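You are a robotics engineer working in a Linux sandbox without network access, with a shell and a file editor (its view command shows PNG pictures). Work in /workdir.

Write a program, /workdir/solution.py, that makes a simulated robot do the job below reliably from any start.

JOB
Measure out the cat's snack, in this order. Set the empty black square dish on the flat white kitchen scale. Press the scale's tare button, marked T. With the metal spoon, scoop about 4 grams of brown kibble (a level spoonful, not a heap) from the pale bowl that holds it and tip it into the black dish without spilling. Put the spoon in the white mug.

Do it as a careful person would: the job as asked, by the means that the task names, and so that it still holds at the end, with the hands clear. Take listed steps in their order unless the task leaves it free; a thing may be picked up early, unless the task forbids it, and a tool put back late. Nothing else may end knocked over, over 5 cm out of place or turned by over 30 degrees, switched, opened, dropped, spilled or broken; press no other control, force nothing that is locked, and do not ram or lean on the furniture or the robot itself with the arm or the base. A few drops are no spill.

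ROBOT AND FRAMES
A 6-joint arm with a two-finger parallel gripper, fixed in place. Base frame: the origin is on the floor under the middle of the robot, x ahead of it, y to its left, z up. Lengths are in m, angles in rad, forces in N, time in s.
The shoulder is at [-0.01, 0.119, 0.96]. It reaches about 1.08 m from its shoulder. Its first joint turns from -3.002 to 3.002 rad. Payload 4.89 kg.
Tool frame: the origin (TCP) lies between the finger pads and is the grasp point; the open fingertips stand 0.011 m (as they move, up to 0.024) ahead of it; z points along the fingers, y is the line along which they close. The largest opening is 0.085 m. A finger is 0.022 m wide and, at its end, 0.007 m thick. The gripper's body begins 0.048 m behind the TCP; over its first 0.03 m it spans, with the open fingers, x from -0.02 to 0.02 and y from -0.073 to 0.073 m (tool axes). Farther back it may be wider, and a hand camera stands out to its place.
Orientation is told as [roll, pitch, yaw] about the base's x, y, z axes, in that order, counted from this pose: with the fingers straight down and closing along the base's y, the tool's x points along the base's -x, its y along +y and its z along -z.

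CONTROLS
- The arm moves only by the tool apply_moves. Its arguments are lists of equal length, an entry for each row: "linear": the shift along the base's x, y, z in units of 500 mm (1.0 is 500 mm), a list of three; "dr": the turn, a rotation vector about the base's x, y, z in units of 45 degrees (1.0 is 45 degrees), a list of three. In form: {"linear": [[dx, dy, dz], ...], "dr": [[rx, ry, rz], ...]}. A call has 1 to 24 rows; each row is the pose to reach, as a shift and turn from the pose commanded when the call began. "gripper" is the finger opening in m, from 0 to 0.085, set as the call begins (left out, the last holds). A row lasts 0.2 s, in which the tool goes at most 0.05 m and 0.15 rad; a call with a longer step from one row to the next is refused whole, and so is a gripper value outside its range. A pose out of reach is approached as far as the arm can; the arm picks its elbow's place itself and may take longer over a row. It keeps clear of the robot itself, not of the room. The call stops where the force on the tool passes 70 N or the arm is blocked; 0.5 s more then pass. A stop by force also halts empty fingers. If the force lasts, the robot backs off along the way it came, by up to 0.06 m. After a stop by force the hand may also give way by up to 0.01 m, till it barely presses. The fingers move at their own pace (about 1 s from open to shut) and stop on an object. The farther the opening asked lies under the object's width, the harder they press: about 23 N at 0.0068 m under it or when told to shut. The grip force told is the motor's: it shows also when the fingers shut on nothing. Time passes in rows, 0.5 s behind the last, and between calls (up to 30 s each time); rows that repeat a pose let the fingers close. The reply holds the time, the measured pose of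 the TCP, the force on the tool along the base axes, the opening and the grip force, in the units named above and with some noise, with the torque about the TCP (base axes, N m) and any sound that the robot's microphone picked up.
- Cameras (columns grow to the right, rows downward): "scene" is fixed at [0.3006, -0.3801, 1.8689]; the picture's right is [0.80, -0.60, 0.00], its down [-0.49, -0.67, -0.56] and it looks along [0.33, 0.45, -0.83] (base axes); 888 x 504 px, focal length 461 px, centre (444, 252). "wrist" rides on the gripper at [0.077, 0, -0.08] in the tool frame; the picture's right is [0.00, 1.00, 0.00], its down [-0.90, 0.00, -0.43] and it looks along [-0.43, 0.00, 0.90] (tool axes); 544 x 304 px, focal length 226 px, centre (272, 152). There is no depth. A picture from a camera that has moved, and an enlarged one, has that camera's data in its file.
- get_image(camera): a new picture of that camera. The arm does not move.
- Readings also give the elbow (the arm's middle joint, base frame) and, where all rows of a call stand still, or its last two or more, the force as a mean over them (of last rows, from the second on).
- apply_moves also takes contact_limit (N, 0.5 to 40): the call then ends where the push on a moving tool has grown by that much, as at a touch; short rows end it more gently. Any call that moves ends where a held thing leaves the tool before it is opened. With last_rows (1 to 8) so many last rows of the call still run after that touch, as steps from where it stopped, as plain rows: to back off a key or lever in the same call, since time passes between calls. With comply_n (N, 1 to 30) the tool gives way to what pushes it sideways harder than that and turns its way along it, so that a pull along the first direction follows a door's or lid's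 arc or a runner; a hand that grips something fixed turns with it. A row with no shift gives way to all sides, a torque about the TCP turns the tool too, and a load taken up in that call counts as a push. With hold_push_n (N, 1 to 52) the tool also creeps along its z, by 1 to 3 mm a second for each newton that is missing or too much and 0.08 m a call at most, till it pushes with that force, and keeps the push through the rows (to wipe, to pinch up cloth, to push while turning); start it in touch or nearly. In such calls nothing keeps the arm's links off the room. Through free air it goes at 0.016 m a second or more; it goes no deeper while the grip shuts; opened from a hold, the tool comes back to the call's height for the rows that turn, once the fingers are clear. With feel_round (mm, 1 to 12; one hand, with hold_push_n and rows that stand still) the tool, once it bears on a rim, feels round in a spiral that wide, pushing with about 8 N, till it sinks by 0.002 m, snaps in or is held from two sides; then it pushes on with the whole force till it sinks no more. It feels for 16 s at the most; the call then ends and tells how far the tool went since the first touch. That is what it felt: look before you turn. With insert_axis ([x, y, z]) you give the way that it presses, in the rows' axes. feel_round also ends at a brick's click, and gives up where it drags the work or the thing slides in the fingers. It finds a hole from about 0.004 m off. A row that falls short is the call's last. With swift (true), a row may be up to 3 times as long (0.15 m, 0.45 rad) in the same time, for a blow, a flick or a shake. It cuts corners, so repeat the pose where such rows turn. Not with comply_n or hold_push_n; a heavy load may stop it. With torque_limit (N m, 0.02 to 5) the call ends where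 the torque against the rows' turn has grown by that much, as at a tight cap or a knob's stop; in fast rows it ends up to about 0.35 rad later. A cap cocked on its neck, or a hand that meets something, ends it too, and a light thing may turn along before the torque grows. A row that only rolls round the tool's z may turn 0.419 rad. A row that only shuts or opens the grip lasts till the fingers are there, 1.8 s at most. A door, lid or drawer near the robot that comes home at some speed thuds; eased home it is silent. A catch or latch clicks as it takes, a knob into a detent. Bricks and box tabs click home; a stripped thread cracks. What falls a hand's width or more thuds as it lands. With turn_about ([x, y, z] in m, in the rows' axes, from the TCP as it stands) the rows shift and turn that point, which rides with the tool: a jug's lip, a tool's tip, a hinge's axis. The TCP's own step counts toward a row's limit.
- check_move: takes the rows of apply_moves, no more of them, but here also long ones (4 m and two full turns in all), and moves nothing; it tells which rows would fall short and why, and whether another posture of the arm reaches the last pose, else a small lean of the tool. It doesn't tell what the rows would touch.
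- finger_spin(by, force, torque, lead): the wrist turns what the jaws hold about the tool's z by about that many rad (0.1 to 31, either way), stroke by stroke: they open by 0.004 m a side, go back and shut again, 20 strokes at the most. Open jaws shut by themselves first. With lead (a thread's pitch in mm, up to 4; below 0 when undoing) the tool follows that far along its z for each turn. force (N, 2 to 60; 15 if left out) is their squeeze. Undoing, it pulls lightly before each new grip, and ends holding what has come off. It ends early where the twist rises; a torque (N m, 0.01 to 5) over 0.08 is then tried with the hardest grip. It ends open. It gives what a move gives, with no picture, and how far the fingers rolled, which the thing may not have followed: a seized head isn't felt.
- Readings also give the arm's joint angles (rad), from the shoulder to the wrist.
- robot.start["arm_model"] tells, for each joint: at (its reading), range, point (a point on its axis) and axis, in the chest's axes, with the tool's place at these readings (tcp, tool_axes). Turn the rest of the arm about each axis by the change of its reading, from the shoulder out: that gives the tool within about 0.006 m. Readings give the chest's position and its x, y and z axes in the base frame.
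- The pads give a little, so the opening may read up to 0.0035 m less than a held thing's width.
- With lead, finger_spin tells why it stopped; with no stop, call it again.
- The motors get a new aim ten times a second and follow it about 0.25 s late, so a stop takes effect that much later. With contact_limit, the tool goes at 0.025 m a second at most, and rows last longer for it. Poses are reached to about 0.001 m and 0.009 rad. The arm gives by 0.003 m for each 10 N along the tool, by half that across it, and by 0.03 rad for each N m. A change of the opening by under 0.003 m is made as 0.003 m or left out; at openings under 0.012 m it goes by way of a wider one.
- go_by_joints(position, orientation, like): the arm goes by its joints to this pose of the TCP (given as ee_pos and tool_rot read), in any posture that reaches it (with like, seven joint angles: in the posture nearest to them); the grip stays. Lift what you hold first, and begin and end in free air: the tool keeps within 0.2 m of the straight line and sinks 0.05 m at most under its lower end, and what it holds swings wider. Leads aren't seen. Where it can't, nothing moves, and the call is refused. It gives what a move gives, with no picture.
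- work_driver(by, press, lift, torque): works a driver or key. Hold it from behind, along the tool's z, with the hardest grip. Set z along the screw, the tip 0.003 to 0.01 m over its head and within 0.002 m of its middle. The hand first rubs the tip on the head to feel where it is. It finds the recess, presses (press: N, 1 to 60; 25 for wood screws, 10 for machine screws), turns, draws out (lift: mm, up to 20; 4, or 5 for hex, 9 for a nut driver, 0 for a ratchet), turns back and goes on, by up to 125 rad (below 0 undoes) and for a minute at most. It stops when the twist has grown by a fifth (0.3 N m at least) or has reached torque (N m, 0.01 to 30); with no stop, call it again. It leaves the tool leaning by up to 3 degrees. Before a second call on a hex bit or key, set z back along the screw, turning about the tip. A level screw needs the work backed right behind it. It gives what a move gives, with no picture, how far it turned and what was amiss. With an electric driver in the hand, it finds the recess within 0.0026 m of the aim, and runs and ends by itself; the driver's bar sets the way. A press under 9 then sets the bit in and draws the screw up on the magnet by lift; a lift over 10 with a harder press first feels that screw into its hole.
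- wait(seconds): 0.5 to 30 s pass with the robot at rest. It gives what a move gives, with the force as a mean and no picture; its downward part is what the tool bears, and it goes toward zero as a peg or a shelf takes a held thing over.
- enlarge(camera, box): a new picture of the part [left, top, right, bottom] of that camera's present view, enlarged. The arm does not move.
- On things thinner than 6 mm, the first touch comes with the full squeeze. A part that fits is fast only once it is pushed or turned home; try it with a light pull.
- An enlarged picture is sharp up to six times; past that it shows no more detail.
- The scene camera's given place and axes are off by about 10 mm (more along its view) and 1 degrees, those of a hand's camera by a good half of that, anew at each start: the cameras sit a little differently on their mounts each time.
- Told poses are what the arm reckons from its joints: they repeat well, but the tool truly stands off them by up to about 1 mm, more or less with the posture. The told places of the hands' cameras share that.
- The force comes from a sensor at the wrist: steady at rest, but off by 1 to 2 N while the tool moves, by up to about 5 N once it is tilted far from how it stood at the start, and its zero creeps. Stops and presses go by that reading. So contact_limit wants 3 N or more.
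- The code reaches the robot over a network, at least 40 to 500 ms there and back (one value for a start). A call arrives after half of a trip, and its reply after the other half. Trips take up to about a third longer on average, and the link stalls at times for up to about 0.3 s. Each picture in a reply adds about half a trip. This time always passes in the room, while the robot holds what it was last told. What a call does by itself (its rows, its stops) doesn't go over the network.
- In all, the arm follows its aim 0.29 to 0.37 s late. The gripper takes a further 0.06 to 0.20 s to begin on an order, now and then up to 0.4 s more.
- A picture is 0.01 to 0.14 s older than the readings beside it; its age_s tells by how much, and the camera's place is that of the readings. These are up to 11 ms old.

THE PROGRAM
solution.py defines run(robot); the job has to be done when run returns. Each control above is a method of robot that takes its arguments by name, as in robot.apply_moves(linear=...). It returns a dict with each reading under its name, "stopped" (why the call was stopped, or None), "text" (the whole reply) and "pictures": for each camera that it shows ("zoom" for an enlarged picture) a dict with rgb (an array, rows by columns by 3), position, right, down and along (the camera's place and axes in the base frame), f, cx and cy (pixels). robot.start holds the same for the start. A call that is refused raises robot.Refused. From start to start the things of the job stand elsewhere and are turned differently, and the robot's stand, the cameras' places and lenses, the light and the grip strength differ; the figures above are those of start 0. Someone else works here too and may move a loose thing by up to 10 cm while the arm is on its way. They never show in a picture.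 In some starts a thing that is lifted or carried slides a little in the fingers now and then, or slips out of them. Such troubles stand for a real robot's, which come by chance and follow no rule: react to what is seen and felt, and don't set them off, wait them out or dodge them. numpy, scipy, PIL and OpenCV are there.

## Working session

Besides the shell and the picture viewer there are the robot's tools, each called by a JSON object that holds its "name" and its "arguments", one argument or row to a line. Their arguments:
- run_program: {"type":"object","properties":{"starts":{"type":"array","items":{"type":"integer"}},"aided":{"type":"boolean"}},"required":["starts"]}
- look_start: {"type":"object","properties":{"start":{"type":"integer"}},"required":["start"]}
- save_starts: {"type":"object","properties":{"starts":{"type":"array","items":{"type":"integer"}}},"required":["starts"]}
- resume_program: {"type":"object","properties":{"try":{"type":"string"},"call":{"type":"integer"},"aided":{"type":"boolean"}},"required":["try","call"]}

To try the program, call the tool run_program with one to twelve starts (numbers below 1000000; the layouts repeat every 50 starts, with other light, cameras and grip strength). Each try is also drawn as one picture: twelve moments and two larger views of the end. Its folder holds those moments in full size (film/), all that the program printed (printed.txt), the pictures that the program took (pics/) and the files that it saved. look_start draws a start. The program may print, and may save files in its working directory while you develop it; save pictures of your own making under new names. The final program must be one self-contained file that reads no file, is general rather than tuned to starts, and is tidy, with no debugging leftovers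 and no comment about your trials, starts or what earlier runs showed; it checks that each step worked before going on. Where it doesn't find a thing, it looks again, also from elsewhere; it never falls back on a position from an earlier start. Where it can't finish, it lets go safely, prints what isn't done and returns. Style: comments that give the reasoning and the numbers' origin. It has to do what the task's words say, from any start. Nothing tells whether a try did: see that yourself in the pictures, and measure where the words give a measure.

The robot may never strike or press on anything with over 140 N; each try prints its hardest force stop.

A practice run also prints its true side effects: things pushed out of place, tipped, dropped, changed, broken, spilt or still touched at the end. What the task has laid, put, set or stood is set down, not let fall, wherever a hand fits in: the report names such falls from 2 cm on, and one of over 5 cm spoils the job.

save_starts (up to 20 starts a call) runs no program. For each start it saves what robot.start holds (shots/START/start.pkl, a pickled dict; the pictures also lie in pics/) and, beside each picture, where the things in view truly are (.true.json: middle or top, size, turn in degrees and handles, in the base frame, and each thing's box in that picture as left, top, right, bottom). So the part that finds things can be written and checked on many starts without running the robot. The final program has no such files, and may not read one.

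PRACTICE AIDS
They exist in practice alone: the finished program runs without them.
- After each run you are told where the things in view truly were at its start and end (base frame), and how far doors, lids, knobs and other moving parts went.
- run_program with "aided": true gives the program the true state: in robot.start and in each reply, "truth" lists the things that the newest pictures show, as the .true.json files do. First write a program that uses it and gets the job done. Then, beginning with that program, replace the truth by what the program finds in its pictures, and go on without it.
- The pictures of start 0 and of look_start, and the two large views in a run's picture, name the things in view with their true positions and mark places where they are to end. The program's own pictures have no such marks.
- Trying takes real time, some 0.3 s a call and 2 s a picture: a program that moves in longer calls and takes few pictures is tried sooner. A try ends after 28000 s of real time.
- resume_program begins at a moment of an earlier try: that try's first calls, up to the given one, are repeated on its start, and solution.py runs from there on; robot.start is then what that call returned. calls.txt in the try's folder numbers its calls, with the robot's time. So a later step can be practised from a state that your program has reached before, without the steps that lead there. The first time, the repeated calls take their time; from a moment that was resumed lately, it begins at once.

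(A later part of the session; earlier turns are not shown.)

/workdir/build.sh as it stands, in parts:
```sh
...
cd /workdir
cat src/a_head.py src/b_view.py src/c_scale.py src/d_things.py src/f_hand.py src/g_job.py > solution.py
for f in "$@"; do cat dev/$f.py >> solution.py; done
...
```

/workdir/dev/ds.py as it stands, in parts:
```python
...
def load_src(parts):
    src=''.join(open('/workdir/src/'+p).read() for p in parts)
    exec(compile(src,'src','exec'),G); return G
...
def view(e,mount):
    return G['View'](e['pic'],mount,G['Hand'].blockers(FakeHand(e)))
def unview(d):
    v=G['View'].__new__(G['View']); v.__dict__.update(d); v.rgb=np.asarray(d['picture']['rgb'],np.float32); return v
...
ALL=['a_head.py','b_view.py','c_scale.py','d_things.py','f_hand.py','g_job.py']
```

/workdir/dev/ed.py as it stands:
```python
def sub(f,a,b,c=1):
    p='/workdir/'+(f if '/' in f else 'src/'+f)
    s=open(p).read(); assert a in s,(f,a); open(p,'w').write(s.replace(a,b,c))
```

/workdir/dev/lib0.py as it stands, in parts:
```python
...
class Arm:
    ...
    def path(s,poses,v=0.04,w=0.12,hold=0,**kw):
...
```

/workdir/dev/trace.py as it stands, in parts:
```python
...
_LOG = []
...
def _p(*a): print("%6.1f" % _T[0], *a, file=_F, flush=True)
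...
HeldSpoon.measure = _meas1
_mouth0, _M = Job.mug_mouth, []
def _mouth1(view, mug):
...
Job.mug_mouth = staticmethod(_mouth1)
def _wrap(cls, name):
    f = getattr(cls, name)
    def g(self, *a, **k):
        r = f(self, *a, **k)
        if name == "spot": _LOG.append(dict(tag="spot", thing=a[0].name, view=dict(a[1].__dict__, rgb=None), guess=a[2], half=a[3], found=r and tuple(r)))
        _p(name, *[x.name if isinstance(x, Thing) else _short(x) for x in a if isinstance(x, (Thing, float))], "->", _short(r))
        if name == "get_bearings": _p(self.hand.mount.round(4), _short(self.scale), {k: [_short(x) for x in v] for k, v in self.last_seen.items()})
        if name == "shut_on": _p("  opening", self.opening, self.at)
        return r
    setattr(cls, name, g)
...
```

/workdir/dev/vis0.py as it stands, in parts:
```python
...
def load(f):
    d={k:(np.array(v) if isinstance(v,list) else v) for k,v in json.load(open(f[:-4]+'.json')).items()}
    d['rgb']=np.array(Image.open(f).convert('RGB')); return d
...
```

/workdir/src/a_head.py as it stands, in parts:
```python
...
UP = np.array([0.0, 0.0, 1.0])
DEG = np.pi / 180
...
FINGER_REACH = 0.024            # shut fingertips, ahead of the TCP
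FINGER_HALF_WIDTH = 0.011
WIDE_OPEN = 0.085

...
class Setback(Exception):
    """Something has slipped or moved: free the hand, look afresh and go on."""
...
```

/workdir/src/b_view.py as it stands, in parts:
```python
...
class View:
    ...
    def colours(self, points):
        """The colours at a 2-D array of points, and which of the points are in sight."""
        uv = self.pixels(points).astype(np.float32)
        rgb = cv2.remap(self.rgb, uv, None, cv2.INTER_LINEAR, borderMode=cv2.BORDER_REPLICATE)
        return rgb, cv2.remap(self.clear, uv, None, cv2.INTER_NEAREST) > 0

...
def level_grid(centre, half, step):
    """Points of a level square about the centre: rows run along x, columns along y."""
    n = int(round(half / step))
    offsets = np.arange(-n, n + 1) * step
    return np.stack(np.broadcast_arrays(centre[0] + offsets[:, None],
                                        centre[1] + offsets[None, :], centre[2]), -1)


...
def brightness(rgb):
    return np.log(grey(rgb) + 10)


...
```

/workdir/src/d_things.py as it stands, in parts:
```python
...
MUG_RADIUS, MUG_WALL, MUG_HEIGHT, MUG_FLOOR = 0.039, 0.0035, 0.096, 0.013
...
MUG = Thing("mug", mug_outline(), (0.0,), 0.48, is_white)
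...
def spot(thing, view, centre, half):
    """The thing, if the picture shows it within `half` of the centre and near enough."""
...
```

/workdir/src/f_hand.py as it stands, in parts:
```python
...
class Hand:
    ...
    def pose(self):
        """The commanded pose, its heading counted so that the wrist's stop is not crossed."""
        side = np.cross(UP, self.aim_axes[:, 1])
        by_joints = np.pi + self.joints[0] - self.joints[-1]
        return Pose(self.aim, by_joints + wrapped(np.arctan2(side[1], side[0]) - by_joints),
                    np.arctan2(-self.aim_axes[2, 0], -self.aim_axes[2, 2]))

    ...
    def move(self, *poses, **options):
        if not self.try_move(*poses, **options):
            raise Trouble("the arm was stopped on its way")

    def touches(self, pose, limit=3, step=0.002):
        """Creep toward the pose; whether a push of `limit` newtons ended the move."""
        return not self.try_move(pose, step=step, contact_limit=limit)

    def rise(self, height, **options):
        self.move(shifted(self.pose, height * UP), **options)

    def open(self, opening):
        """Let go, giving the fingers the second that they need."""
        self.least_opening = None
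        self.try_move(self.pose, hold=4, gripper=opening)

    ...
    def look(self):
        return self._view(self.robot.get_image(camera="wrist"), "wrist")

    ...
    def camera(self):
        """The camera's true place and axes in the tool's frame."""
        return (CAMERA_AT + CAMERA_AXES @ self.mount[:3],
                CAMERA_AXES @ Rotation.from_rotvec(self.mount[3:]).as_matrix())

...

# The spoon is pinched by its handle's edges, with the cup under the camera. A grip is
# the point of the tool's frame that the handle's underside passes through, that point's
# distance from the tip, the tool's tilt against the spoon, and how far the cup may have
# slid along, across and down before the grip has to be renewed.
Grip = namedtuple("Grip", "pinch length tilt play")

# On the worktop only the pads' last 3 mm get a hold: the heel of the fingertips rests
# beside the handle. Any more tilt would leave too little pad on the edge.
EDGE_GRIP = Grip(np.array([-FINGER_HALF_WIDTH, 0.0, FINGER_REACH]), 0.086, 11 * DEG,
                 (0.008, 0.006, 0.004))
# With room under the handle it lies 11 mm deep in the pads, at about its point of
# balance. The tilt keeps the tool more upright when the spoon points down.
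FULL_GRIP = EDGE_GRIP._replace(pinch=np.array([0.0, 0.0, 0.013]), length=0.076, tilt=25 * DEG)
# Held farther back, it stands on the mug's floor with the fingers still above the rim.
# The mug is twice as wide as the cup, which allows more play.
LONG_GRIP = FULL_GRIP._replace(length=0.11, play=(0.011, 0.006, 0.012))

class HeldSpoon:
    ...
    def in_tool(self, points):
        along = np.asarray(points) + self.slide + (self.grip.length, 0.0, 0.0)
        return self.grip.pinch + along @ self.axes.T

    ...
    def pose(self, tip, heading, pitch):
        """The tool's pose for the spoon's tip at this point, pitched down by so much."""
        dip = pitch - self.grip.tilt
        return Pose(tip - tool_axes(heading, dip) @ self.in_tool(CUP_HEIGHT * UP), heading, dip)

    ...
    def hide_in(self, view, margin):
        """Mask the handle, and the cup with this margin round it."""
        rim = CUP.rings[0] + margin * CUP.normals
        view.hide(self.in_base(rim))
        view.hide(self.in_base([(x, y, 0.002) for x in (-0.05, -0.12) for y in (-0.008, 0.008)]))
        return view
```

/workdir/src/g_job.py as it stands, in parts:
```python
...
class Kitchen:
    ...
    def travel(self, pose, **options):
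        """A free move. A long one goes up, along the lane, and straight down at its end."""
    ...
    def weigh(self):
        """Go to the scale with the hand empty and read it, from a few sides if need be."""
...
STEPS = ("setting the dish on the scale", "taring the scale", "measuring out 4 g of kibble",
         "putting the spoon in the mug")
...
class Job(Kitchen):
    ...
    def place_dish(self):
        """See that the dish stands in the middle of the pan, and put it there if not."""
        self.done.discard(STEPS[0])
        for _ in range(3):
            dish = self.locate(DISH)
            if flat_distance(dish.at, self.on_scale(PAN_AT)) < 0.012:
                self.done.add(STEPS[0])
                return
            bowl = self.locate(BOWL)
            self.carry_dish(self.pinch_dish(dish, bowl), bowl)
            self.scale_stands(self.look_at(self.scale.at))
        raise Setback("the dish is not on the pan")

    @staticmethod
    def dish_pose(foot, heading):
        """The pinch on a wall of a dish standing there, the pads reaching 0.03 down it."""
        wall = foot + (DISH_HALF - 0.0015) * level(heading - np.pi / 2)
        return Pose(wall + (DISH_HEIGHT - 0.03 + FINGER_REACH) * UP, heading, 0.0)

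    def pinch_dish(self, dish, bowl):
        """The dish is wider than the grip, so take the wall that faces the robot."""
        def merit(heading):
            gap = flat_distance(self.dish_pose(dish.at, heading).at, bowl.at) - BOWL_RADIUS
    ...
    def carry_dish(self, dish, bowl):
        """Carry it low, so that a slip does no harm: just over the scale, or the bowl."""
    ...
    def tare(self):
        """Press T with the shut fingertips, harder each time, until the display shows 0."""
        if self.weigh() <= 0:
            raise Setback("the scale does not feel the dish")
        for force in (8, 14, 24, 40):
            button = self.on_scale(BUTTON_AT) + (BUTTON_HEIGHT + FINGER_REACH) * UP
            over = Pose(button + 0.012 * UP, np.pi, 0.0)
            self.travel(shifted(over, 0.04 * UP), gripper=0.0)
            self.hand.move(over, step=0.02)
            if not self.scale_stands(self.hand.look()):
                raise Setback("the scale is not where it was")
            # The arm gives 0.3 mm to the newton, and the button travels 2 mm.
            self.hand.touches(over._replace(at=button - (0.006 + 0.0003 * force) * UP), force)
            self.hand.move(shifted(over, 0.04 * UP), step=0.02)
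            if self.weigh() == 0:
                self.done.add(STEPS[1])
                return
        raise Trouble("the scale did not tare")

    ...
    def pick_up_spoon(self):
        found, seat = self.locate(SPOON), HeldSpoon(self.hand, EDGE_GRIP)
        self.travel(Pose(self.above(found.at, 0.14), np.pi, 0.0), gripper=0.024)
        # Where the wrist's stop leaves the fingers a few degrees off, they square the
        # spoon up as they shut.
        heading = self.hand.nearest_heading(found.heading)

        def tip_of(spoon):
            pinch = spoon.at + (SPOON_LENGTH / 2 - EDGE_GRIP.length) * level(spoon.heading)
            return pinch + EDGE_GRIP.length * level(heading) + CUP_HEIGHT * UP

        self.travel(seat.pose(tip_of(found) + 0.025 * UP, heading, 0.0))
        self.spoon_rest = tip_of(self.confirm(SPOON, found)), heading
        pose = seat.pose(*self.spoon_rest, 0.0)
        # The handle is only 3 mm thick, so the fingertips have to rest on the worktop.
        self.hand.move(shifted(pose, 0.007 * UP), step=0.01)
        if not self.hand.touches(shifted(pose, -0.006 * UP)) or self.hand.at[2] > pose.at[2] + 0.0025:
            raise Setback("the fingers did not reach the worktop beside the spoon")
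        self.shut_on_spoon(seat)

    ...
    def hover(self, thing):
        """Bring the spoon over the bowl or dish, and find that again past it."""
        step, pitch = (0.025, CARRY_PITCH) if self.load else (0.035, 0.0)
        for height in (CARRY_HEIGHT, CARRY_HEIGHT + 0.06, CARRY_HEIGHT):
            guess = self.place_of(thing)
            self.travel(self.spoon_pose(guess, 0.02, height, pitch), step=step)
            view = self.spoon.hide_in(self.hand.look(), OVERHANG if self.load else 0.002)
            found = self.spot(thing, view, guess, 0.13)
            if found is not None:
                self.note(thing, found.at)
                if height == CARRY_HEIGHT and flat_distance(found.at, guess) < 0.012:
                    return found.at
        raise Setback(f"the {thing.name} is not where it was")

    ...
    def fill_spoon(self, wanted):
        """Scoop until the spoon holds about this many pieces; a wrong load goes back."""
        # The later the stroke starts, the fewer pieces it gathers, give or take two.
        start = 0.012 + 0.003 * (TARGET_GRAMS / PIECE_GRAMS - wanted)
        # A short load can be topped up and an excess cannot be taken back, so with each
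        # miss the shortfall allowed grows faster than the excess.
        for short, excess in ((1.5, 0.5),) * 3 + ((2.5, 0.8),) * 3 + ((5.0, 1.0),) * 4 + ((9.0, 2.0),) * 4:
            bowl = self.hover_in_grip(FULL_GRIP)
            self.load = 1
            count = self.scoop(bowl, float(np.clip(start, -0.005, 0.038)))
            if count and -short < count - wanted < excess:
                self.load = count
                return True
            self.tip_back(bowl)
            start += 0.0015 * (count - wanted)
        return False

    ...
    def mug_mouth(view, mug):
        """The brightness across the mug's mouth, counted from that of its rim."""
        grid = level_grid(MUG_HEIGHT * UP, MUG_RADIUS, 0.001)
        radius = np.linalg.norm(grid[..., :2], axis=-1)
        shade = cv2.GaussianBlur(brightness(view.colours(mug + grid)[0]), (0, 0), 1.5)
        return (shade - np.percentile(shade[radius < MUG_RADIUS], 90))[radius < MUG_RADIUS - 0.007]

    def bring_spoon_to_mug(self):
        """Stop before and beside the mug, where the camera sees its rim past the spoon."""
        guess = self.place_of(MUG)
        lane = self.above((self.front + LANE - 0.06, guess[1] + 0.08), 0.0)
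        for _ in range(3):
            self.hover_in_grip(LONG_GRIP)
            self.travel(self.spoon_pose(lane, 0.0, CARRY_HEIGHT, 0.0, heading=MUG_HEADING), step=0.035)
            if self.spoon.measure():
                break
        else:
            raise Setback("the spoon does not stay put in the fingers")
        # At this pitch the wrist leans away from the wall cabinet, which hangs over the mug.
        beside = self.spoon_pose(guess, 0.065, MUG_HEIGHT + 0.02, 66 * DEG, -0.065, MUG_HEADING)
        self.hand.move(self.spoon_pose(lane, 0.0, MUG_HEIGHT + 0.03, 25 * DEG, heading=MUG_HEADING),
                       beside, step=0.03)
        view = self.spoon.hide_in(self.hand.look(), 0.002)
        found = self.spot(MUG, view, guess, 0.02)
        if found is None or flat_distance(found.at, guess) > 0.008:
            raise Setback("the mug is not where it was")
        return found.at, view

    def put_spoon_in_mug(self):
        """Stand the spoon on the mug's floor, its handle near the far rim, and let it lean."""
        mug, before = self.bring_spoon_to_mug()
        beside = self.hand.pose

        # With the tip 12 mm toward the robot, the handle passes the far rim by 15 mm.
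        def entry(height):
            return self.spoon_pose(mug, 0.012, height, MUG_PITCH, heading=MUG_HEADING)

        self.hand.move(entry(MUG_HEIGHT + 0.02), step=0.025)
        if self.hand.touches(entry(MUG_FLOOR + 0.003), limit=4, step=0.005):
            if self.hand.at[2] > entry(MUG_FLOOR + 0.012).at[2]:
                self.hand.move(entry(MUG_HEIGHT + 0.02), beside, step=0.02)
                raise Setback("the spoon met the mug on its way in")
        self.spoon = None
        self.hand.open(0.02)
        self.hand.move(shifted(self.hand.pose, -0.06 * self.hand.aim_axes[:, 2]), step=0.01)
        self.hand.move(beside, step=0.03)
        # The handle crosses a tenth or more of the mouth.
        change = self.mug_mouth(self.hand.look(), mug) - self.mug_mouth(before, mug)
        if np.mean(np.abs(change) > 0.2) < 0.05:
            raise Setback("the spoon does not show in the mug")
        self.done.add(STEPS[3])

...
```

View /workdir/view/a.png

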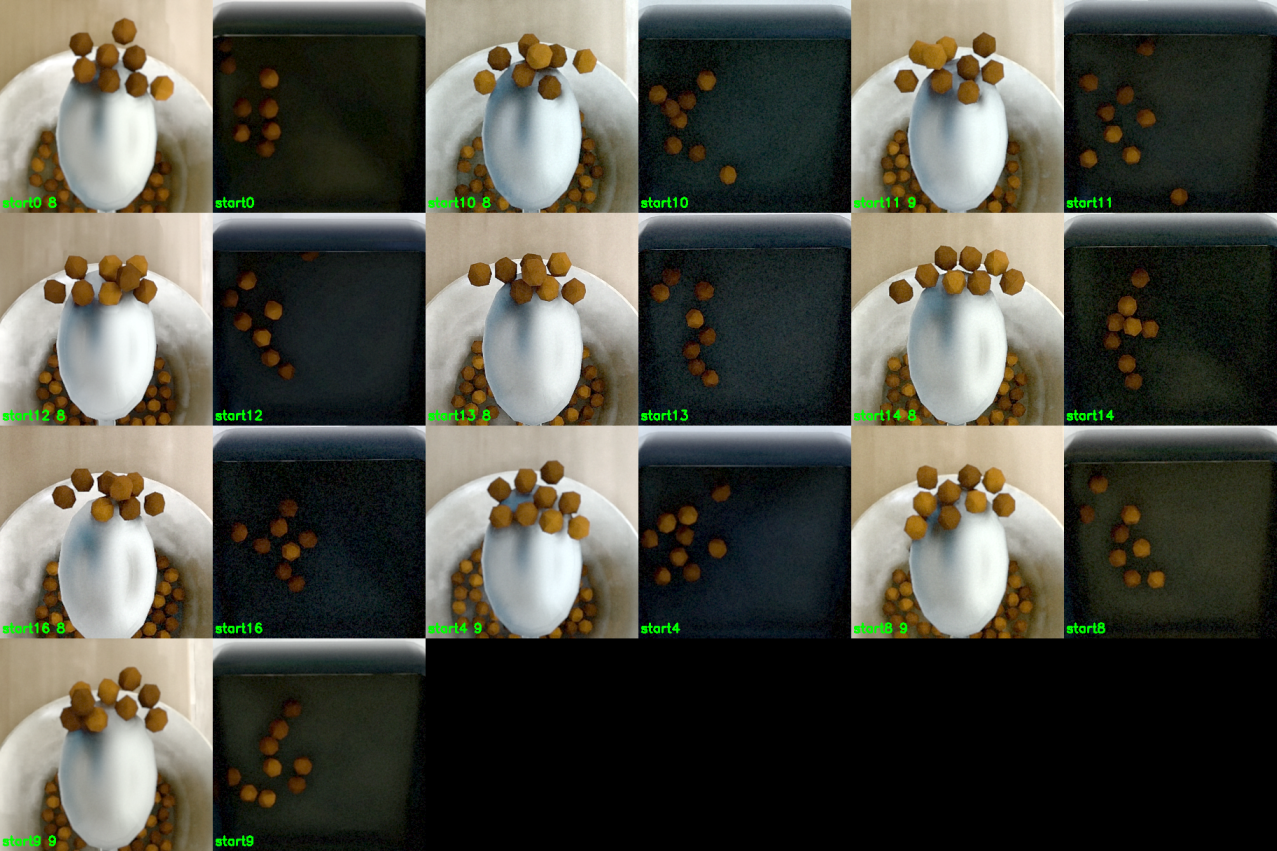

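```bash
cd /workdir && cat > dev/t22.py <<'E'
import sys,pickle,glob; sys.path.insert(0,'dev')
from ds import *
g=load_src(ALL); globals().update(g)
def m(view,mug):
    grid = level_grid(MUG_HEIGHT * UP, MUG_RADIUS, 0.001)
    inside = np.linalg.norm(grid[..., :2], axis=-1) < MUG_RADIUS-0.009
    shade=brightness(view.colours(mug+grid)[0])
    out=[]
    fine=ndimage.gaussian_filter(shade,1.0)
    lap=np.abs(ndimage.gaussian_laplace(shade,1.5))
    gm=ndimage.gaussian_gradient_magnitude(shade,1.0)
    med=np.abs(fine-ndimage.median_filter(fine,15))
    return [np.percentile(x[inside],p) for x in (lap,gm,med) for p in (90,97)]
for r in sys.argv[1:]:
    L=pickle.load(open(f'{r}/log.pkl','rb'))
    es=[e for e in L if e['tag']=='mouth']
    mug=[e for e in L if e['tag']=='spot' and e['thing']=='mug'][-1]['found'][0]
    print(r[5:],*[np.round(m(unview(e['view']),mug),3) for e in (es[-1],es[-2])])
E
python dev/t22.py runs/022_start[137] runs/023_start*
```

```text
022_start1 [0.015 0.022 0.064 0.084 0.069 0.103] [0.066 0.118 0.117 0.269 0.227 0.398]
022_start3 [0.015 0.022 0.055 0.068 0.069 0.109] [0.055 0.1   0.103 0.227 0.193 0.355]
022_start7 [0.016 0.022 0.063 0.08  0.076 0.109] [0.053 0.105 0.105 0.232 0.209 0.398]
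023_start0 [0.016 0.022 0.073 0.091 0.079 0.111] [0.068 0.121 0.134 0.276 0.24  0.444]
023_start10 [0.019 0.029 0.075 0.097 0.075 0.112] [0.063 0.112 0.112 0.276 0.224 0.41 ]
023_start11 [0.016 0.026 0.063 0.087 0.074 0.112] [0.07  0.116 0.107 0.316 0.229 0.351]
023_start12 [0.02  0.031 0.08  0.103 0.081 0.115] [0.058 0.111 0.116 0.263 0.223 0.396]
023_start13 [0.016 0.024 0.062 0.08  0.059 0.084] [0.064 0.12  0.112 0.28  0.223 0.389]
023_start14 [0.016 0.025 0.065 0.082 0.073 0.115] [0.069 0.117 0.114 0.329 0.223 0.365]
023_start16 [0.017 0.024 0.076 0.093 0.081 0.128] [0.062 0.121 0.118 0.27  0.222 0.416]
023_start4 [0.014 0.022 0.061 0.072 0.07  0.123] [0.052 0.113 0.106 0.25  0.216 0.449]
023_start8 [0.017 0.026 0.074 0.099 0.082 0.15 ] [0.068 0.122 0.13  0.277 0.266 0.462]
023_start9 [0.015 0.026 0.067 0.088 0.072 0.131] [0.06  0.109 0.11  0.251 0.232 0.372]
```

```bash
cd /workdir && python - <<'E'
import sys; sys.path.insert(0,'dev')
from ed import sub
sub('f_hand.py','''# On the worktop only the pads' last 3 mm get a hold: the heel of the fingertips rests
# beside the handle. Any more tilt would leave too little pad on the edge.
EDGE_GRIP = Grip(np.array([-FINGER_HALF_WIDTH, 0.0, FINGER_REACH]), 0.086, 11 * DEG,
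                 (0.008, 0.006, 0.004))
# With room under the handle it lies 11 mm deep in the pads, at about its point of
# balance. The tilt keeps the tool more upright when the spoon points down.
FULL_GRIP = EDGE_GRIP._replace(pinch=np.array([0.0, 0.0, 0.013]), length=0.076, tilt=25 * DEG)
# Held farther back, it stands on the mug's floor with the fingers still above the rim.
# The mug is twice as wide as the cup, which allows more play.
LONG_GRIP = FULL_GRIP._replace(length=0.11, play=(0.011, 0.006, 0.012))''',
'''# On the worktop only the pads' last 3 mm get a hold. The fingertips stand flat beside the
# handle, so that their whole width bears, at about the spoon's point of balance.
EDGE_GRIP = Grip(FINGER_REACH, 0.08, 0.0, (0.008, 0.006, 0.004))
# With room under the handle it lies 11 mm deep in the pads. The tilt keeps the tool more
# upright when the spoon points down.
FULL_GRIP = Grip(0.013, 0.076, 25 * DEG, (0.008, 0.006, 0.004))
# Held farther back, it stands on the mug's floor with the fingers still above the rim.
# The mug is twice as wide as the cup, which allows more play.
LONG_GRIP = Grip(0.013, 0.11, 25 * DEG, (0.011, 0.006, 0.012))''')
sub('f_hand.py','''# The spoon is pinched by its handle's edges, with the cup under the camera. A grip is
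# the point of the tool's frame that the handle's underside passes through, that point's
# distance from the tip, the tool's tilt against the spoon, and how far the cup may have
# slid along, across and down before the grip has to be renewed.
Grip = namedtuple("Grip", "pinch length tilt play")''',
'''# The spoon is pinched by its handle's edges, with the cup under the camera. A grip tells
# how far ahead of the TCP the handle's underside crosses the tool's axis, that point's
# distance from the tip, the tool's tilt against the spoon, and how far the cup may have
# slid along, across and down before the grip has to be renewed.
Grip = namedtuple("Grip", "ahead length tilt play")''')
sub('f_hand.py','''        return self.grip.pinch + along @ self.axes.T''','''        return (0.0, 0.0, self.grip.ahead) + along @ self.axes.T''')
sub('a_head.py','''FINGER_HALF_WIDTH = 0.011\n''','')

# tare
sub('g_job.py','''            self.carry_dish(self.pinch_dish(dish, bowl), bowl)
''','''            if not self.served:
                self.done.discard(STEPS[1])      # the tare has to come after this
            self.carry_dish(self.pinch_dish(dish, bowl), bowl)
''')
sub('g_job.py','''        if self.weigh() <= 0:
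            raise Setback("the scale does not feel the dish")
''','')
# guarded descent to the spoon
sub('g_job.py','''        self.travel(seat.pose(tip_of(found) + 0.025 * UP, heading, 0.0))
''','''        self.travel(seat.pose(tip_of(found) + 0.11 * UP, heading, 0.0))
        if self.hand.touches(seat.pose(tip_of(found) + 0.025 * UP, heading, 0.0), 6, 0.005):
            raise Setback("something stands in the way of the spoon")
''')
# ladder
sub('g_job.py','''        # A short load can be topped up and an excess cannot be taken back, so with each
        # miss the shortfall allowed grows faster than the excess.
        for short, excess in ((1.5, 0.5),) * 3 + ((2.5, 0.8),) * 3 + ((5.0, 1.0),) * 4 + ((9.0, 2.0),) * 4:
''','''        # At first only a load within half a gram will do. A short load can be topped up
        # and an excess cannot be taken back, so after many misses more may be lacking.
        for short, excess in [(1.1, 0.6)] * 2 + [(1.1, 1.2)] * 5 + [(4, 1.2)] * 3 + [(9, 2.2)] * 4:
''')
# mug
a=open('src/g_job.py').read()
i=a.index('    @staticmethod\n    def mug_mouth'); j=a.index('    def bring_spoon_to_mug')
open('src/g_job.py','w').write(a[:i]+a[j:])
sub('g_job.py','''        view = self.spoon.hide_in(self.hand.look(), 0.002)
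        found = self.spot(MUG, view, guess, 0.02)
''','''        found = self.spot(MUG, self.spoon.hide_in(self.hand.look(), 0.002), guess, 0.02)
''')
sub('g_job.py','''        return found.at, view
''','''        return found.at
''')
sub('g_job.py','''mug, before = self.bring''','''mug = self.bring''')
sub('g_job.py','''        self.hand.move(entry(MUG_HEIGHT + 0.02), step=0.025)
        if self.hand.touches(entry(MUG_FLOOR + 0.003), limit=4, step=0.005):
            if self.hand.at[2] > entry(MUG_FLOOR + 0.012).at[2]:
                self.hand.move(entry(MUG_HEIGHT + 0.02), beside, step=0.02)
                raise Setback("the spoon met the mug on its way in")
''','''        over = entry(MUG_HEIGHT + 0.02)
        if not self.hand.touches(over, limit=8, step=0.005):
            self.hand.touches(entry(MUG_FLOOR + 0.003), limit=4, step=0.005)
        if self.hand.at[2] > entry(MUG_FLOOR + 0.012).at[2]:
            self.hand.rise(max(over.at[2] - self.hand.at[2], 0.0), step=0.02)
            self.hand.move(beside, step=0.02)
            raise Setback("the spoon met something on its way into the mug")
''')
sub('g_job.py','''        # The handle crosses a tenth or more of the mouth.
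        change = self.mug_mouth(self.hand.look(), mug) - self.mug_mouth(before, mug)
        if np.mean(np.abs(change) > 0.2) < 0.05:
''','''        if not handle_shows(self.hand.look(), mug):
''')
open('src/d_things.py','a').write('''

def handle_shows(view, mug):
    """Whether a handle crosses the mouth of the mug that stands there.

    The white wall shades smoothly, with a curvature of the brightness under 0.03 per
    square millimetre; along the edges of a handle it is over 0.1.
    """
    grid = level_grid(MUG_HEIGHT * UP, MUG_RADIUS, 0.001)
    curvature = ndimage.gaussian_laplace(brightness(view.colours(mug + grid)[0]), 1.5)
    inside = np.linalg.norm(grid[..., :2], axis=-1) < MUG_RADIUS - 0.009
    return np.percentile(np.abs(curvature[inside]), 97) > 0.055
''')
s=open('dev/trace.py').read()
i=s.index('_mouth0, _M'); j=s.index('def _wrap')
s=s[:i]+'''_shows0 = handle_shows
def handle_shows(view, mug):
    r = _shows0(view, mug); _LOG.append(dict(tag="mouth", view=dict(view.__dict__, rgb=None))); _p("handle shows", r); return r
'''+s[j:]
open('dev/trace.py','w').write(s)
E
./build.sh trace; python -m pyflakes solution.py 2>/dev/null | head
```

```text
1385 solution.py
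```

{"name": "run_program", "arguments": {
  "starts": [16,3,2,14,66,53,15,17]
}}

```text
start 16: the program ran to its end; ended at 283 s after 141 calls; force stops 0; side effects: none; picture: runs/024_start16/film.png
truly, at the start (base frame, m): feeder dish middle [0.612, -0.144, 0.932], turned 100.0 degrees; kitchen scale pan top [0.668, -0.31, 0.928], turned -90.0 degrees; kitchen scale tare button middle [0.564, -0.365, 0.929], slid to -0.0 (shut 0.0, open 0.002); dessert spoon middle [0.577, 0.384, 0.914], turned -35.0 degrees; cat bowl middle [0.629, 0.04, 0.932], turned -96.0 degrees; mug middle [0.816, 0.274, 0.96], turned -120.0 degrees
truly, at the end (base frame, m): feeder dish middle [0.669, -0.31, 0.95], turned 90.0 degrees; kitchen scale pan top [0.668, -0.31, 0.928], turned -90.0 degrees; kitchen scale tare button middle [0.564, -0.365, 0.929], slid to -0.0 (shut 0.0, open 0.002); cat bowl middle [0.629, 0.04, 0.932], turned -96.0 degrees; mug middle [0.816, 0.274, 0.96], turned -120.0 degrees; kitchen scale middle [0.65, -0.31, 0.919], turned -90.0 degrees; microwave door middle [0.798, -0.409, 1.046], turned to 0.0 degrees (shut 0.0, open 100.0); frother lid middle [0.785, -0.15, 1.098], turned -110.0 degrees; match box middle [0.87, -0.29, 1.184], turned -10.0 degrees; frothing jug middle [0.793, -0.128, 1.022], turned -110.0 degrees; milk frother start button middle [0.727, -0.129, 0.941], slid to -0.0 (shut 0.0, open 0.002); chocolate gift box middle [0.66, -0.54, 0.942], turned -94.0 degrees; milk frother middle [0.785, -0.15, 0.939], turned -110.0 degrees; microwave power dial middle [0.77, -0.639, 1.097], turned to 180.0 degrees (shut 0.0, open 180.0); microwave timer dial middle [0.77, -0.639, 1.004], turned to 0.0 degrees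 (shut 0.0, open 300.0); washing machine power button middle [0.566, -0.27, 0.748], slid to -0.0 (shut 0.0, open 0.002)
truly, parts that move: kitchen scale tare button slides from 0 (shut) to 2 (open) mm: -0 at the start, -0 to 1.3 on the way, -0 at the end; kettle lid turns from 0 (shut) to 82 (open) degrees: -0 at the start, -0 to -0 on the way, -0 at the end; milk frother start button slides from 0 (shut) to 2 (open) mm: -0 at the start, -0 to -0 on the way, -0 at the end; washing machine soap drawer slides from 0 (shut) to 200 (open) mm: 0 at the start, 0 to 0 on the way, 0 at the end; microwave door turns from 0 (shut) to 100 (open) degrees: 0 at the start, 0 to 0 on the way, 0 at the end; washing machine power button slides from 0 (shut) to 2 (open) mm: -0 at the start, -0 to -0 on the way, -0 at the end; microwave power dial turns from 0 (shut) to 180 (open) degrees: 180 at the start, 180 to 180 on the way, 180 at the end; washing machine program dial turns from 0 (shut) to 315 (open) degrees: 0 at the start, 0 to 0 on the way, 0 at the end
Done: the scale shows 4 g, and the spoon is in the mug.
counts [7, 7, 8]

start 3: the program ran to its end; ended at 373 s after 208 calls; force stops 0; side effects: none; picture: runs/024_start3/film.png
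truly, at the start (base frame, m): feeder dish middle [0.564, -0.173, 0.932], turned -32.0 degrees; kitchen scale pan top [0.618, -0.36, 0.928], turned -90.0 degrees; kitchen scale tare button middle [0.514, -0.415, 0.929], slid to -0.0 (shut 0.0, open 0.002); dessert spoon middle [0.567, 0.205, 0.914], turned 126.0 degrees; cat bowl middle [0.526, 0.029, 0.932], turned -101.0 degrees; mug middle [0.766, 0.224, 0.96], turned -120.0 degrees; frother lid middle [0.735, -0.2, 1.098], turned -110.0 degrees; frothing jug middle [0.743, -0.178, 1.022], turned -110.0 degrees; milk frother start button middle [0.677, -0.179, 0.941], slid to -0.0 (shut 0.0, open 0.002); kitchen scale middle [0.6, -0.36, 0.919], turned -90.0 degrees; match box middle [0.82, -0.34, 1.184], turned -10.0 degrees; milk frother middle [0.735, -0.2, 0.939], turned -110.0 degrees; microwave door middle [0.748, -0.459, 1.046], turned to 0.0 degrees (shut 0.0, open 100.0); kettle lid middle [0.818, 0.068, 1.125], turned to -0.0 degrees (shut 0.0, open 82.0)
truly, at the end (base frame, m): feeder dish middle [0.618, -0.359, 0.95], turned 0.0 degrees; kitchen scale pan top [0.618, -0.36, 0.928], turned -90.0 degrees; kitchen scale tare button middle [0.514, -0.415, 0.929], slid to -0.0 (shut 0.0, open 0.002); dessert spoon middle [0.798, 0.238, 0.99], turned -99.0 degrees; cat bowl middle [0.526, 0.029, 0.932], turned -101.0 degrees; mug middle [0.766, 0.224, 0.96], turned -120.0 degrees; kitchen scale middle [0.6, -0.36, 0.919], turned -90.0 degrees; microwave door middle [0.748, -0.459, 1.046], turned to 0.0 degrees (shut 0.0, open 100.0); frother lid middle [0.735, -0.2, 1.098], turned -110.0 degrees; match box middle [0.82, -0.34, 1.184], turned -10.0 degrees; frothing jug middle [0.743, -0.178, 1.022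], turned -110.0 degrees; milk frother start button middle [0.677, -0.179, 0.941], slid to -0.0 (shut 0.0, open 0.002); chocolate gift box middle [0.61, -0.59, 0.942], turned -94.0 degrees; milk frother middle [0.735, -0.2, 0.939], turned -110.0 degrees; microwave timer dial middle [0.72, -0.688, 1.004], turned to 0.0 degrees (shut 0.0, open 300.0); popcorn bag middle [0.93, -0.497, 1.212]
truly, parts that move: kitchen scale tare button slides from 0 (shut) to 2 (open) mm: -0 at the start, -0 to 1.6 on the way, -0 at the end; milk frother start button slides from 0 (shut) to 2 (open) mm: -0 at the start, -0 to -0 on the way, -0 at the end; microwave door turns from 0 (shut) to 100 (open) degrees: 0 at the start, 0 to 0 on the way, 0 at the end; kettle lid turns from 0 (shut) to 82 (open) degrees: -0 at the start, -0 to -0 on the way, -0 at the end; kettle switch turns from 0 (shut) to 14 (open) degrees: 0 at the start, 0 to 0 on the way, 0 at the end; washing machine soap drawer slides from 0 (shut) to 200 (open) mm: 0 at the start, 0 to 0 on the way, 0 at the end; washing machine program dial turns from 0 (shut) to 315 (open) degrees: 0 at the start, 0 to 0 on the way, 0 at the end; microwave turntable turns from 0 (shut) to 90 (open) degrees: 0 at the start, 0 to 0 on the way, 0 at the end
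Looking again: the bowl is not where it was.
Looking again: the held thing slipped out.
Looking again: the bowl is not where it was.
Done: the scale shows 4 g, and the spoon is in the mug.
counts [3, 6, 9]

start 2: the program ran to its end; ended at 209 s after 114 calls; force stops 0; side effects: none; picture: runs/024_start2/film.png
truly, at the start (base frame, m): feeder dish middle [0.596, -0.134, 0.932], turned 93.0 degrees; kitchen scale pan top [0.668, -0.31, 0.928], turned -90.0 degrees; kitchen scale tare button middle [0.564, -0.365, 0.929], slid to -0.0 (shut 0.0, open 0.002); dessert spoon middle [0.659, 0.316, 0.914], turned -143.0 degrees; cat bowl middle [0.62, 0.02, 0.932], turned 2.0 degrees; mug middle [0.816, 0.274, 0.96], turned -120.0 degrees; kitchen scale middle [0.65, -0.31, 0.919], turned -90.0 degrees; microwave door middle [0.798, -0.409, 1.046], turned to 0.0 degrees (shut 0.0, open 100.0); chocolate gift box middle [0.66, -0.54, 0.942], turned -94.0 degrees; frother lid middle [0.785, -0.15, 1.098], turned -110.0 degrees; match box middle [0.87, -0.29, 1.184], turned -10.0 degrees
truly, at the end (base frame, m): feeder dish middle [0.668, -0.309, 0.95], turned 90.0 degrees; kitchen scale pan top [0.668, -0.31, 0.928], turned -90.0 degrees; kitchen scale tare button middle [0.564, -0.365, 0.929], slid to -0.0 (shut 0.0, open 0.002); dessert spoon middle [0.843, 0.281, 0.992], turned 62.0 degrees; cat bowl middle [0.62, 0.02, 0.932], turned 2.0 degrees; mug middle [0.816, 0.274, 0.96], turned -120.0 degrees; kitchen scale middle [0.65, -0.31, 0.919], turned -90.0 degrees; microwave door middle [0.798, -0.409, 1.046], turned to 0.0 degrees (shut 0.0, open 100.0); frother lid middle [0.785, -0.15, 1.098], turned -110.0 degrees; match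 box middle [0.87, -0.29, 1.184], turned -10.0 degrees; frothing jug middle [0.793, -0.128, 1.022], turned -110.0 degrees; milk frother start button middle [0.727, -0.129, 0.941], slid to -0.0 (shut 0.0, open 0.002); chocolate gift box middle [0.66, -0.54, 0.942], turned -94.0 degrees; milk frother middle [0.785, -0.15, 0.939], turned -110.0 degrees; microwave power dial middle [0.77, -0.639, 1.097], turned to 180.0 degrees (shut 0.0, open 180.0); microwave timer dial middle [0.77, -0.639, 1.004], turned to 0.0 degrees (shut 0.0, open 300.0)
truly, parts that move: kitchen scale tare button slides from 0 (shut) to 2 (open) mm: -0 at the start, -0 to 1.2 on the way, -0 at the end; microwave door turns from 0 (shut) to 100 (open) degrees: 0 at the start, 0 to 0 on the way, 0 at the end; kettle lid turns from 0 (shut) to 82 (open) degrees: -0 at the start, -0 to -0 on the way, -0 at the end; milk frother start button slides from 0 (shut) to 2 (open) mm: -0 at the start, -0 to -0 on the way, -0 at the end; washing machine soap drawer slides from 0 (shut) to 200 (open) mm: 0 at the start, 0 to 0 on the way, 0 at the end; microwave power dial turns from 0 (shut) to 180 (open) degrees: 180 at the start, 180 to 180 on the way, 180 at the end; microwave timer dial turns from 0 (shut) to 300 (open) degrees: 0 at the start, 0 to 0 on the way, 0 at the end; microwave turntable turns from 0 (shut) to 90 (open) degrees: 0 at the start, 0 to 0 on the way, 0 at the end
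Done: the scale shows 4 g, and the spoon is in the mug.
counts [8]

start 14: the program ran to its end; ended at 239 s after 132 calls; force stops 0; side effects: none; picture: runs/024_start14/film.png
truly, at the start (base frame, m): feeder dish middle [0.667, -0.089, 0.932], turned 115.0 degrees; kitchen scale pan top [0.718, -0.26, 0.928], turned -90.0 degrees; kitchen scale tare button middle [0.614, -0.315, 0.929], slid to -0.0 (shut 0.0, open 0.002); dessert spoon middle [0.689, 0.291, 0.914], turned 122.0 degrees; cat bowl middle [0.67, 0.12, 0.932], turned -90.0 degrees; mug middle [0.866, 0.324, 0.96], turned -120.0 degrees
truly, at the end (base frame, m): feeder dish middle [0.719, -0.261, 0.95], turned 90.0 degrees; kitchen scale pan top [0.718, -0.26, 0.928], turned -90.0 degrees; kitchen scale tare button middle [0.614, -0.315, 0.929], slid to -0.0 (shut 0.0, open 0.002); dessert spoon middle [0.894, 0.331, 0.992], turned 62.0 degrees; cat bowl middle [0.67, 0.12, 0.932], turned -90.0 degrees; mug middle [0.866, 0.324, 0.96], turned -120.0 degrees; kitchen scale middle [0.7, -0.26, 0.919], turned -90.0 degrees; microwave door middle [0.848, -0.359, 1.046], turned to 0.0 degrees (shut 0.0, open 100.0); frother lid middle [0.835, -0.1, 1.098], turned -110.0 degrees; match box middle [0.92, -0.24, 1.184], turned -10.0 degrees; frothing jug middle [0.843, -0.078, 1.022], turned -110.0 degrees; milk frother start button middle [0.777, -0.079, 0.941], slid to -0.0 (shut 0.0, open 0.002); chocolate gift box middle [0.71, -0.49, 0.942], turned -94.0 degrees; milk frother middle [0.835, -0.1, 0.939], turned -110.0 degrees; microwave power dial middle [0.82, -0.589, 1.097], turned to 180.0 degrees (shut 0.0, open 180.0); microwave timer dial middle [0.82,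 -0.589, 1.004], turned to 0.0 degrees (shut 0.0, open 300.0)
truly, parts that move: kitchen scale tare button slides from 0 (shut) to 2 (open) mm: -0 at the start, -0 to 1.5 on the way, -0 at the end; kettle lid turns from 0 (shut) to 82 (open) degrees: -0 at the start, -0 to -0 on the way, -0 at the end; milk frother start button slides from 0 (shut) to 2 (open) mm: -0 at the start, -0 to -0 on the way, -0 at the end; washing machine program dial turns from 0 (shut) to 315 (open) degrees: 0 at the start, 0 to 0 on the way, 0 at the end; microwave door turns from 0 (shut) to 100 (open) degrees: 0 at the start, 0 to 0 on the way, 0 at the end; microwave power dial turns from 0 (shut) to 180 (open) degrees: 180 at the start, 180 to 180 on the way, 180 at the end; microwave turntable turns from 0 (shut) to 90 (open) degrees: 0 at the start, 0 to 0 on the way, 0 at the end; microwave timer dial turns from 0 (shut) to 300 (open) degrees: 0 at the start, 0 to 0 on the way, 0 at the end
Looking again: the dish is not where it was.
Done: the scale shows 4 g, and the spoon is in the mug.
counts [4, 8]

start 66: the program ran to its end; ended at 424 s after 246 calls; force stops 0; side effects: none; picture: runs/024_start66/film.png
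truly, at the start (base frame, m): feeder dish middle [0.612, -0.144, 0.932], turned 100.0 degrees; kitchen scale pan top [0.668, -0.31, 0.928], turned -90.0 degrees; kitchen scale tare button middle [0.564, -0.365, 0.929], slid to -0.0 (shut 0.0, open 0.002); dessert spoon middle [0.577, 0.384, 0.914], turned -35.0 degrees; cat bowl middle [0.629, 0.04, 0.932], turned -96.0 degrees; mug middle [0.816, 0.274, 0.96], turned -120.0 degrees
truly, at the end (base frame, m): feeder dish middle [0.67, -0.31, 0.95], turned 90.0 degrees; kitchen scale pan top [0.668, -0.31, 0.928], turned -90.0 degrees; kitchen scale tare button middle [0.564, -0.365, 0.929], slid to -0.0 (shut 0.0, open 0.002); dessert spoon middle [0.847, 0.286, 0.99], turned -99.0 degrees; cat bowl middle [0.629, 0.04, 0.932], turned -96.0 degrees; mug middle [0.816, 0.274, 0.96], turned -120.0 degrees; kitchen scale middle [0.65, -0.31, 0.919], turned -90.0 degrees; microwave door middle [0.798, -0.409, 1.046], turned to 0.0 degrees (shut 0.0, open 100.0); frother lid middle [0.785, -0.15, 1.098], turned -110.0 degrees; match box middle [0.87, -0.29, 1.184], turned -10.0 degrees; frothing jug middle [0.793, -0.128, 1.022], turned -110.0 degrees; milk frother start button middle [0.727, -0.129, 0.941], slid to -0.0 (shut 0.0, open 0.002); chocolate gift box middle [0.66, -0.54, 0.942], turned -94.0 degrees; milk frother middle [0.785, -0.15, 0.939], turned -110.0 degrees; microwave power dial middle [0.77, -0.639, 1.097], turned to 180.0 degrees (shut 0.0, open 180.0); microwave timer dial middle [0.77, -0.639, 1.004], turned to 0.0 degrees (shut 0.0, open 300.0)
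truly, parts that move: kitchen scale tare button slides from 0 (shut) to 2 (open) mm: -0 at the start, -0 to 1.5 on the way, -0 at the end; kettle lid turns from 0 (shut) to 82 (open) degrees: -0 at the start, -0 to -0 on the way, -0 at the end; milk frother start button slides from 0 (shut) to 2 (open) mm: -0 at the start, -0 to -0 on the way, -0 at the end; washing machine soap drawer slides from 0 (shut) to 200 (open) mm: 0 at the start, 0 to 0 on the way, 0 at the end; microwave door turns from 0 (shut) to 100 (open) degrees: 0 at the start, 0 to 0 on the way, 0 at the end; microwave power dial turns from 0 (shut) to 180 (open) degrees: 180 at the start, 180 to 180 on the way, 180 at the end; washing machine program dial turns from 0 (shut) to 315 (open) degrees: 0 at the start, 0 to 0 on the way, 0 at the end; microwave turntable turns from 0 (shut) to 90 (open) degrees: 0 at the start, 0 to 0 on the way, 0 at the end
Looking again: the held thing slipped out.
Looking again: the spoon does not stay put in the fingers.
Done: the scale shows 4 g, and the spoon is in the mug.
counts [4, 3, 6, 9]

start 53: the program ran to its end; ended at 198 s after 122 calls; force stops 0; side effects: none; picture: runs/024_start53/film.png
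truly, at the start (base frame, m): feeder dish middle [0.564, -0.173, 0.932], turned -32.0 degrees; kitchen scale pan top [0.618, -0.36, 0.928], turned -90.0 degrees; kitchen scale tare button middle [0.514, -0.415, 0.929], slid to -0.0 (shut 0.0, open 0.002); dessert spoon middle [0.567, 0.205, 0.914], turned 126.0 degrees; cat bowl middle [0.526, 0.029, 0.932], turned -101.0 degrees; mug middle [0.766, 0.224, 0.96], turned -120.0 degrees; kettle lid middle [0.818, 0.068, 1.125], turned to -0.0 degrees (shut 0.0, open 82.0)
truly, at the end (base frame, m): feeder dish middle [0.619, -0.359, 0.95], turned 0.0 degrees; kitchen scale pan top [0.618, -0.36, 0.928], turned -90.0 degrees; kitchen scale tare button middle [0.514, -0.415, 0.929], slid to -0.0 (shut 0.0, open 0.002); dessert spoon middle [0.797, 0.236, 0.995], turned -10.0 degrees; cat bowl middle [0.526, 0.029, 0.932], turned -101.0 degrees; mug middle [0.766, 0.224, 0.96], turned -120.0 degrees; kitchen scale middle [0.6, -0.36, 0.919], turned -90.0 degrees; microwave door middle [0.748, -0.459, 1.046], turned to 0.0 degrees (shut 0.0, open 100.0); frother lid middle [0.735, -0.2, 1.098], turned -110.0 degrees; match box middle [0.82, -0.34, 1.184], turned -10.0 degrees; frothing jug middle [0.743, -0.178, 1.022], turned -110.0 degrees; milk frother start button middle [0.677, -0.179, 0.941], slid to -0.0 (shut 0.0, open 0.002); chocolate gift box middle [0.61, -0.59, 0.942], turned -94.0 degrees; milk frother middle [0.735, -0.2, 0.939], turned -110.0 degrees; microwave timer dial middle [0.72, -0.689, 1.004], turned to 0.0 degrees (shut 0.0, open 300.0); popcorn bag middle [0.93, -0.497, 1.212]
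truly, parts that move: kitchen scale tare button slides from 0 (shut) to 2 (open) mm: -0 at the start, -0 to 1 on the way, -0 at the end; kettle lid turns from 0 (shut) to 82 (open) degrees: -0 at the start, -0 to -0 on the way, -0 at the end; kettle switch turns from 0 (shut) to 14 (open) degrees: 0 at the start, 0 to 0 on the way, 0 at the end; milk frother start button slides from 0 (shut) to 2 (open) mm: -0 at the start, -0 to -0 on the way, -0 at the end; microwave door turns from 0 (shut) to 100 (open) degrees: 0 at the start, 0 to 0 on the way, 0 at the end; microwave timer dial turns from 0 (shut) to 300 (open) degrees: 0 at the start, 0 to 0 on the way, 0 at the end; microwave turntable turns from 0 (shut) to 90 (open) degrees: 0 at the start, 0 to 0 on the way, 0 at the end; dishwasher program dial turns from 0 (shut) to 240 (open) degrees: 0 at the start, 0 to 0 on the way, 0 at the end
Done: the scale shows 4 g, and the spoon is in the mug.
counts [6, 9]

start 15: the program ran to its end; ended at 271 s after 125 calls; force stops 0; side effects: none; picture: runs/024_start15/film.png
truly, at the start (base frame, m): feeder dish middle [0.595, -0.091, 0.932], turned 14.0 degrees; kitchen scale pan top [0.668, -0.26, 0.928], turned -90.0 degrees; kitchen scale tare button middle [0.564, -0.315, 0.929], slid to -0.0 (shut 0.0, open 0.002); dessert spoon middle [0.665, 0.394, 0.914], turned 38.0 degrees; cat bowl middle [0.607, 0.067, 0.932], turned -178.0 degrees; mug middle [0.816, 0.324, 0.96], turned -120.0 degrees; kitchen scale middle [0.65, -0.26, 0.919], turned -90.0 degrees; frother lid middle [0.785, -0.1, 1.098], turned -110.0 degrees
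truly, at the end (base frame, m): feeder dish middle [0.668, -0.259, 0.95], turned 0.0 degrees; kitchen scale pan top [0.668, -0.26, 0.928], turned -90.0 degrees; kitchen scale tare button middle [0.564, -0.315, 0.929], slid to -0.0 (shut 0.0, open 0.002); dessert spoon middle [0.844, 0.332, 0.992], turned 63.0 degrees; cat bowl middle [0.607, 0.066, 0.932], turned -178.0 degrees; mug middle [0.816, 0.324, 0.96], turned -120.0 degrees; kitchen scale middle [0.65, -0.26, 0.919], turned -90.0 degrees; microwave door middle [0.798, -0.359, 1.046], turned to 0.0 degrees (shut 0.0, open 100.0); frother lid middle [0.785, -0.1, 1.098], turned -110.0 degrees; match box middle [0.87, -0.24, 1.184], turned -10.0 degrees; frothing jug middle [0.793, -0.078, 1.022], turned -110.0 degrees; milk frother start button middle [0.727, -0.079, 0.941], slid to -0.0 (shut 0.0, open 0.002); chocolate gift box middle [0.66, -0.49, 0.942], turned -94.0 degrees; milk frother middle [0.785, -0.1, 0.939], turned -110.0 degrees; microwave timer dial middle [0.77, -0.588, 1.004], turned to 0.0 degrees (shut 0.0, open 300.0); microwave turntable middle [0.951, -0.367, 0.958], turned to 0.0 degrees (shut 0.0, open 90.0)
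truly, parts that move: kitchen scale tare button slides from 0 (shut) to 2 (open) mm: -0 at the start, -0 to 1.5 on the way, -0 at the end; kettle lid turns from 0 (shut) to 82 (open) degrees: -0 at the start, -0 to -0 on the way, -0 at the end; dishwasher start button slides from 0 (shut) to 2 (open) mm: -0 at the start, -0 to -0 on the way, -0 at the end; milk frother start button slides from 0 (shut) to 2 (open) mm: -0 at the start, -0 to -0 on the way, -0 at the end; washing machine program dial turns from 0 (shut) to 315 (open) degrees: 0 at the start, 0 to 0 on the way, 0 at the end; microwave door turns from 0 (shut) to 100 (open) degrees: 0 at the start, 0 to 0 on the way, 0 at the end; microwave power dial turns from 0 (shut) to 180 (open) degrees: 180 at the start, 180 to 180 on the way, 180 at the end; microwave timer dial turns from 0 (shut) to 300 (open) degrees: 0 at the start, 0 to 0 on the way, 0 at the end
Looking again: the dish is not where it was.
Done: the scale shows 4 g, and the spoon is in the mug.
counts [8]

start 17: the program ran to its end; ended at 15 s after 9 calls; force stops 0; side effects: none; picture: runs/024_start17/film.png
truly, at the start (base frame, m): feeder dish middle [0.53, 0.013, 0.932], turned 74.0 degrees; kitchen scale pan top [0.618, -0.31, 0.928], turned -90.0 degrees; kitchen scale tare button middle [0.514, -0.365, 0.929], slid to -0.0 (shut 0.0, open 0.002); dessert spoon middle [0.581, 0.406, 0.914], turned -60.0 degrees; cat bowl middle [0.57, 0.207, 0.932], turned -152.0 degrees; mug middle [0.766, 0.274, 0.96], turned -120.0 degrees
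truly, at the end (base frame, m): feeder dish middle [0.53, 0.013, 0.932], turned 74.0 degrees; kitchen scale pan top [0.618, -0.31, 0.928], turned -90.0 degrees; kitchen scale tare button middle [0.514, -0.365, 0.929], slid to -0.0 (shut 0.0, open 0.002); dessert spoon middle [0.581, 0.406, 0.914], turned -60.0 degrees; cat bowl middle [0.57, 0.207, 0.932], turned -152.0 degrees; mug middle [0.765, 0.275, 0.96], turned -122.0 degrees; kettle lid middle [0.816, 0.123, 1.125], turned to -0.0 degrees (shut 0.0, open 82.0); kettle middle [0.804, 0.148, 1.024], turned 117.0 degrees; small tray middle [0.785, 0.31, 0.916], turned -85.0 degrees; kettle base middle [0.82, 0.115, 0.921], turned 125.0 degrees; kitchen roll middle [0.975, 0.385, 1.025], turned -90.0 degrees; frothing jug middle [0.743, -0.128, 1.022], turned -110.0 degrees; frother lid middle [0.735, -0.15, 1.098], turned -110.0 degrees; dish brush middle [0.81, 0.61, 0.928], turned -20.0 degrees; kettle base cord middle [0.981, -0.043, 0.942]; milk frother start button middle [0.677, -0.129, 0.941], slid to -0.0 (shut 0.0, open 0.002)
truly, parts that move: kitchen scale tare button slides from 0 (shut) to 2 (open) mm: -0 at the start, -0 to -0 on the way, -0 at the end; kettle lid turns from 0 (shut) to 82 (open) degrees: -0 at the start, -0 to -0 on the way, -0 at the end; kettle switch turns from 0 (shut) to 14 (open) degrees: 0 at the start, 0 to 0 on the way, 0 at the end; milk frother start button slides from 0 (shut) to 2 (open) mm: -0 at the start, -0 to -0 on the way, -0 at the end; washing machine soap drawer slides from 0 (shut) to 200 (open) mm: 0 at the start, 0 to 0 on the way, 0 at the end; microwave door turns from 0 (shut) to 100 (open) degrees: 0 at the start, 0 to 0 on the way, 0 at the end;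 microwave power dial turns from 0 (shut) to 180 (open) degrees: 180 at the start, 180 to 180 on the way, 180 at the end
Stopping: the arm was stopped on its way.
Not done: setting the dish on the scale; taring the scale; measuring out 4 g of kibble; putting the spoon in the mug. The scale last showed 0 g.
counts []
```

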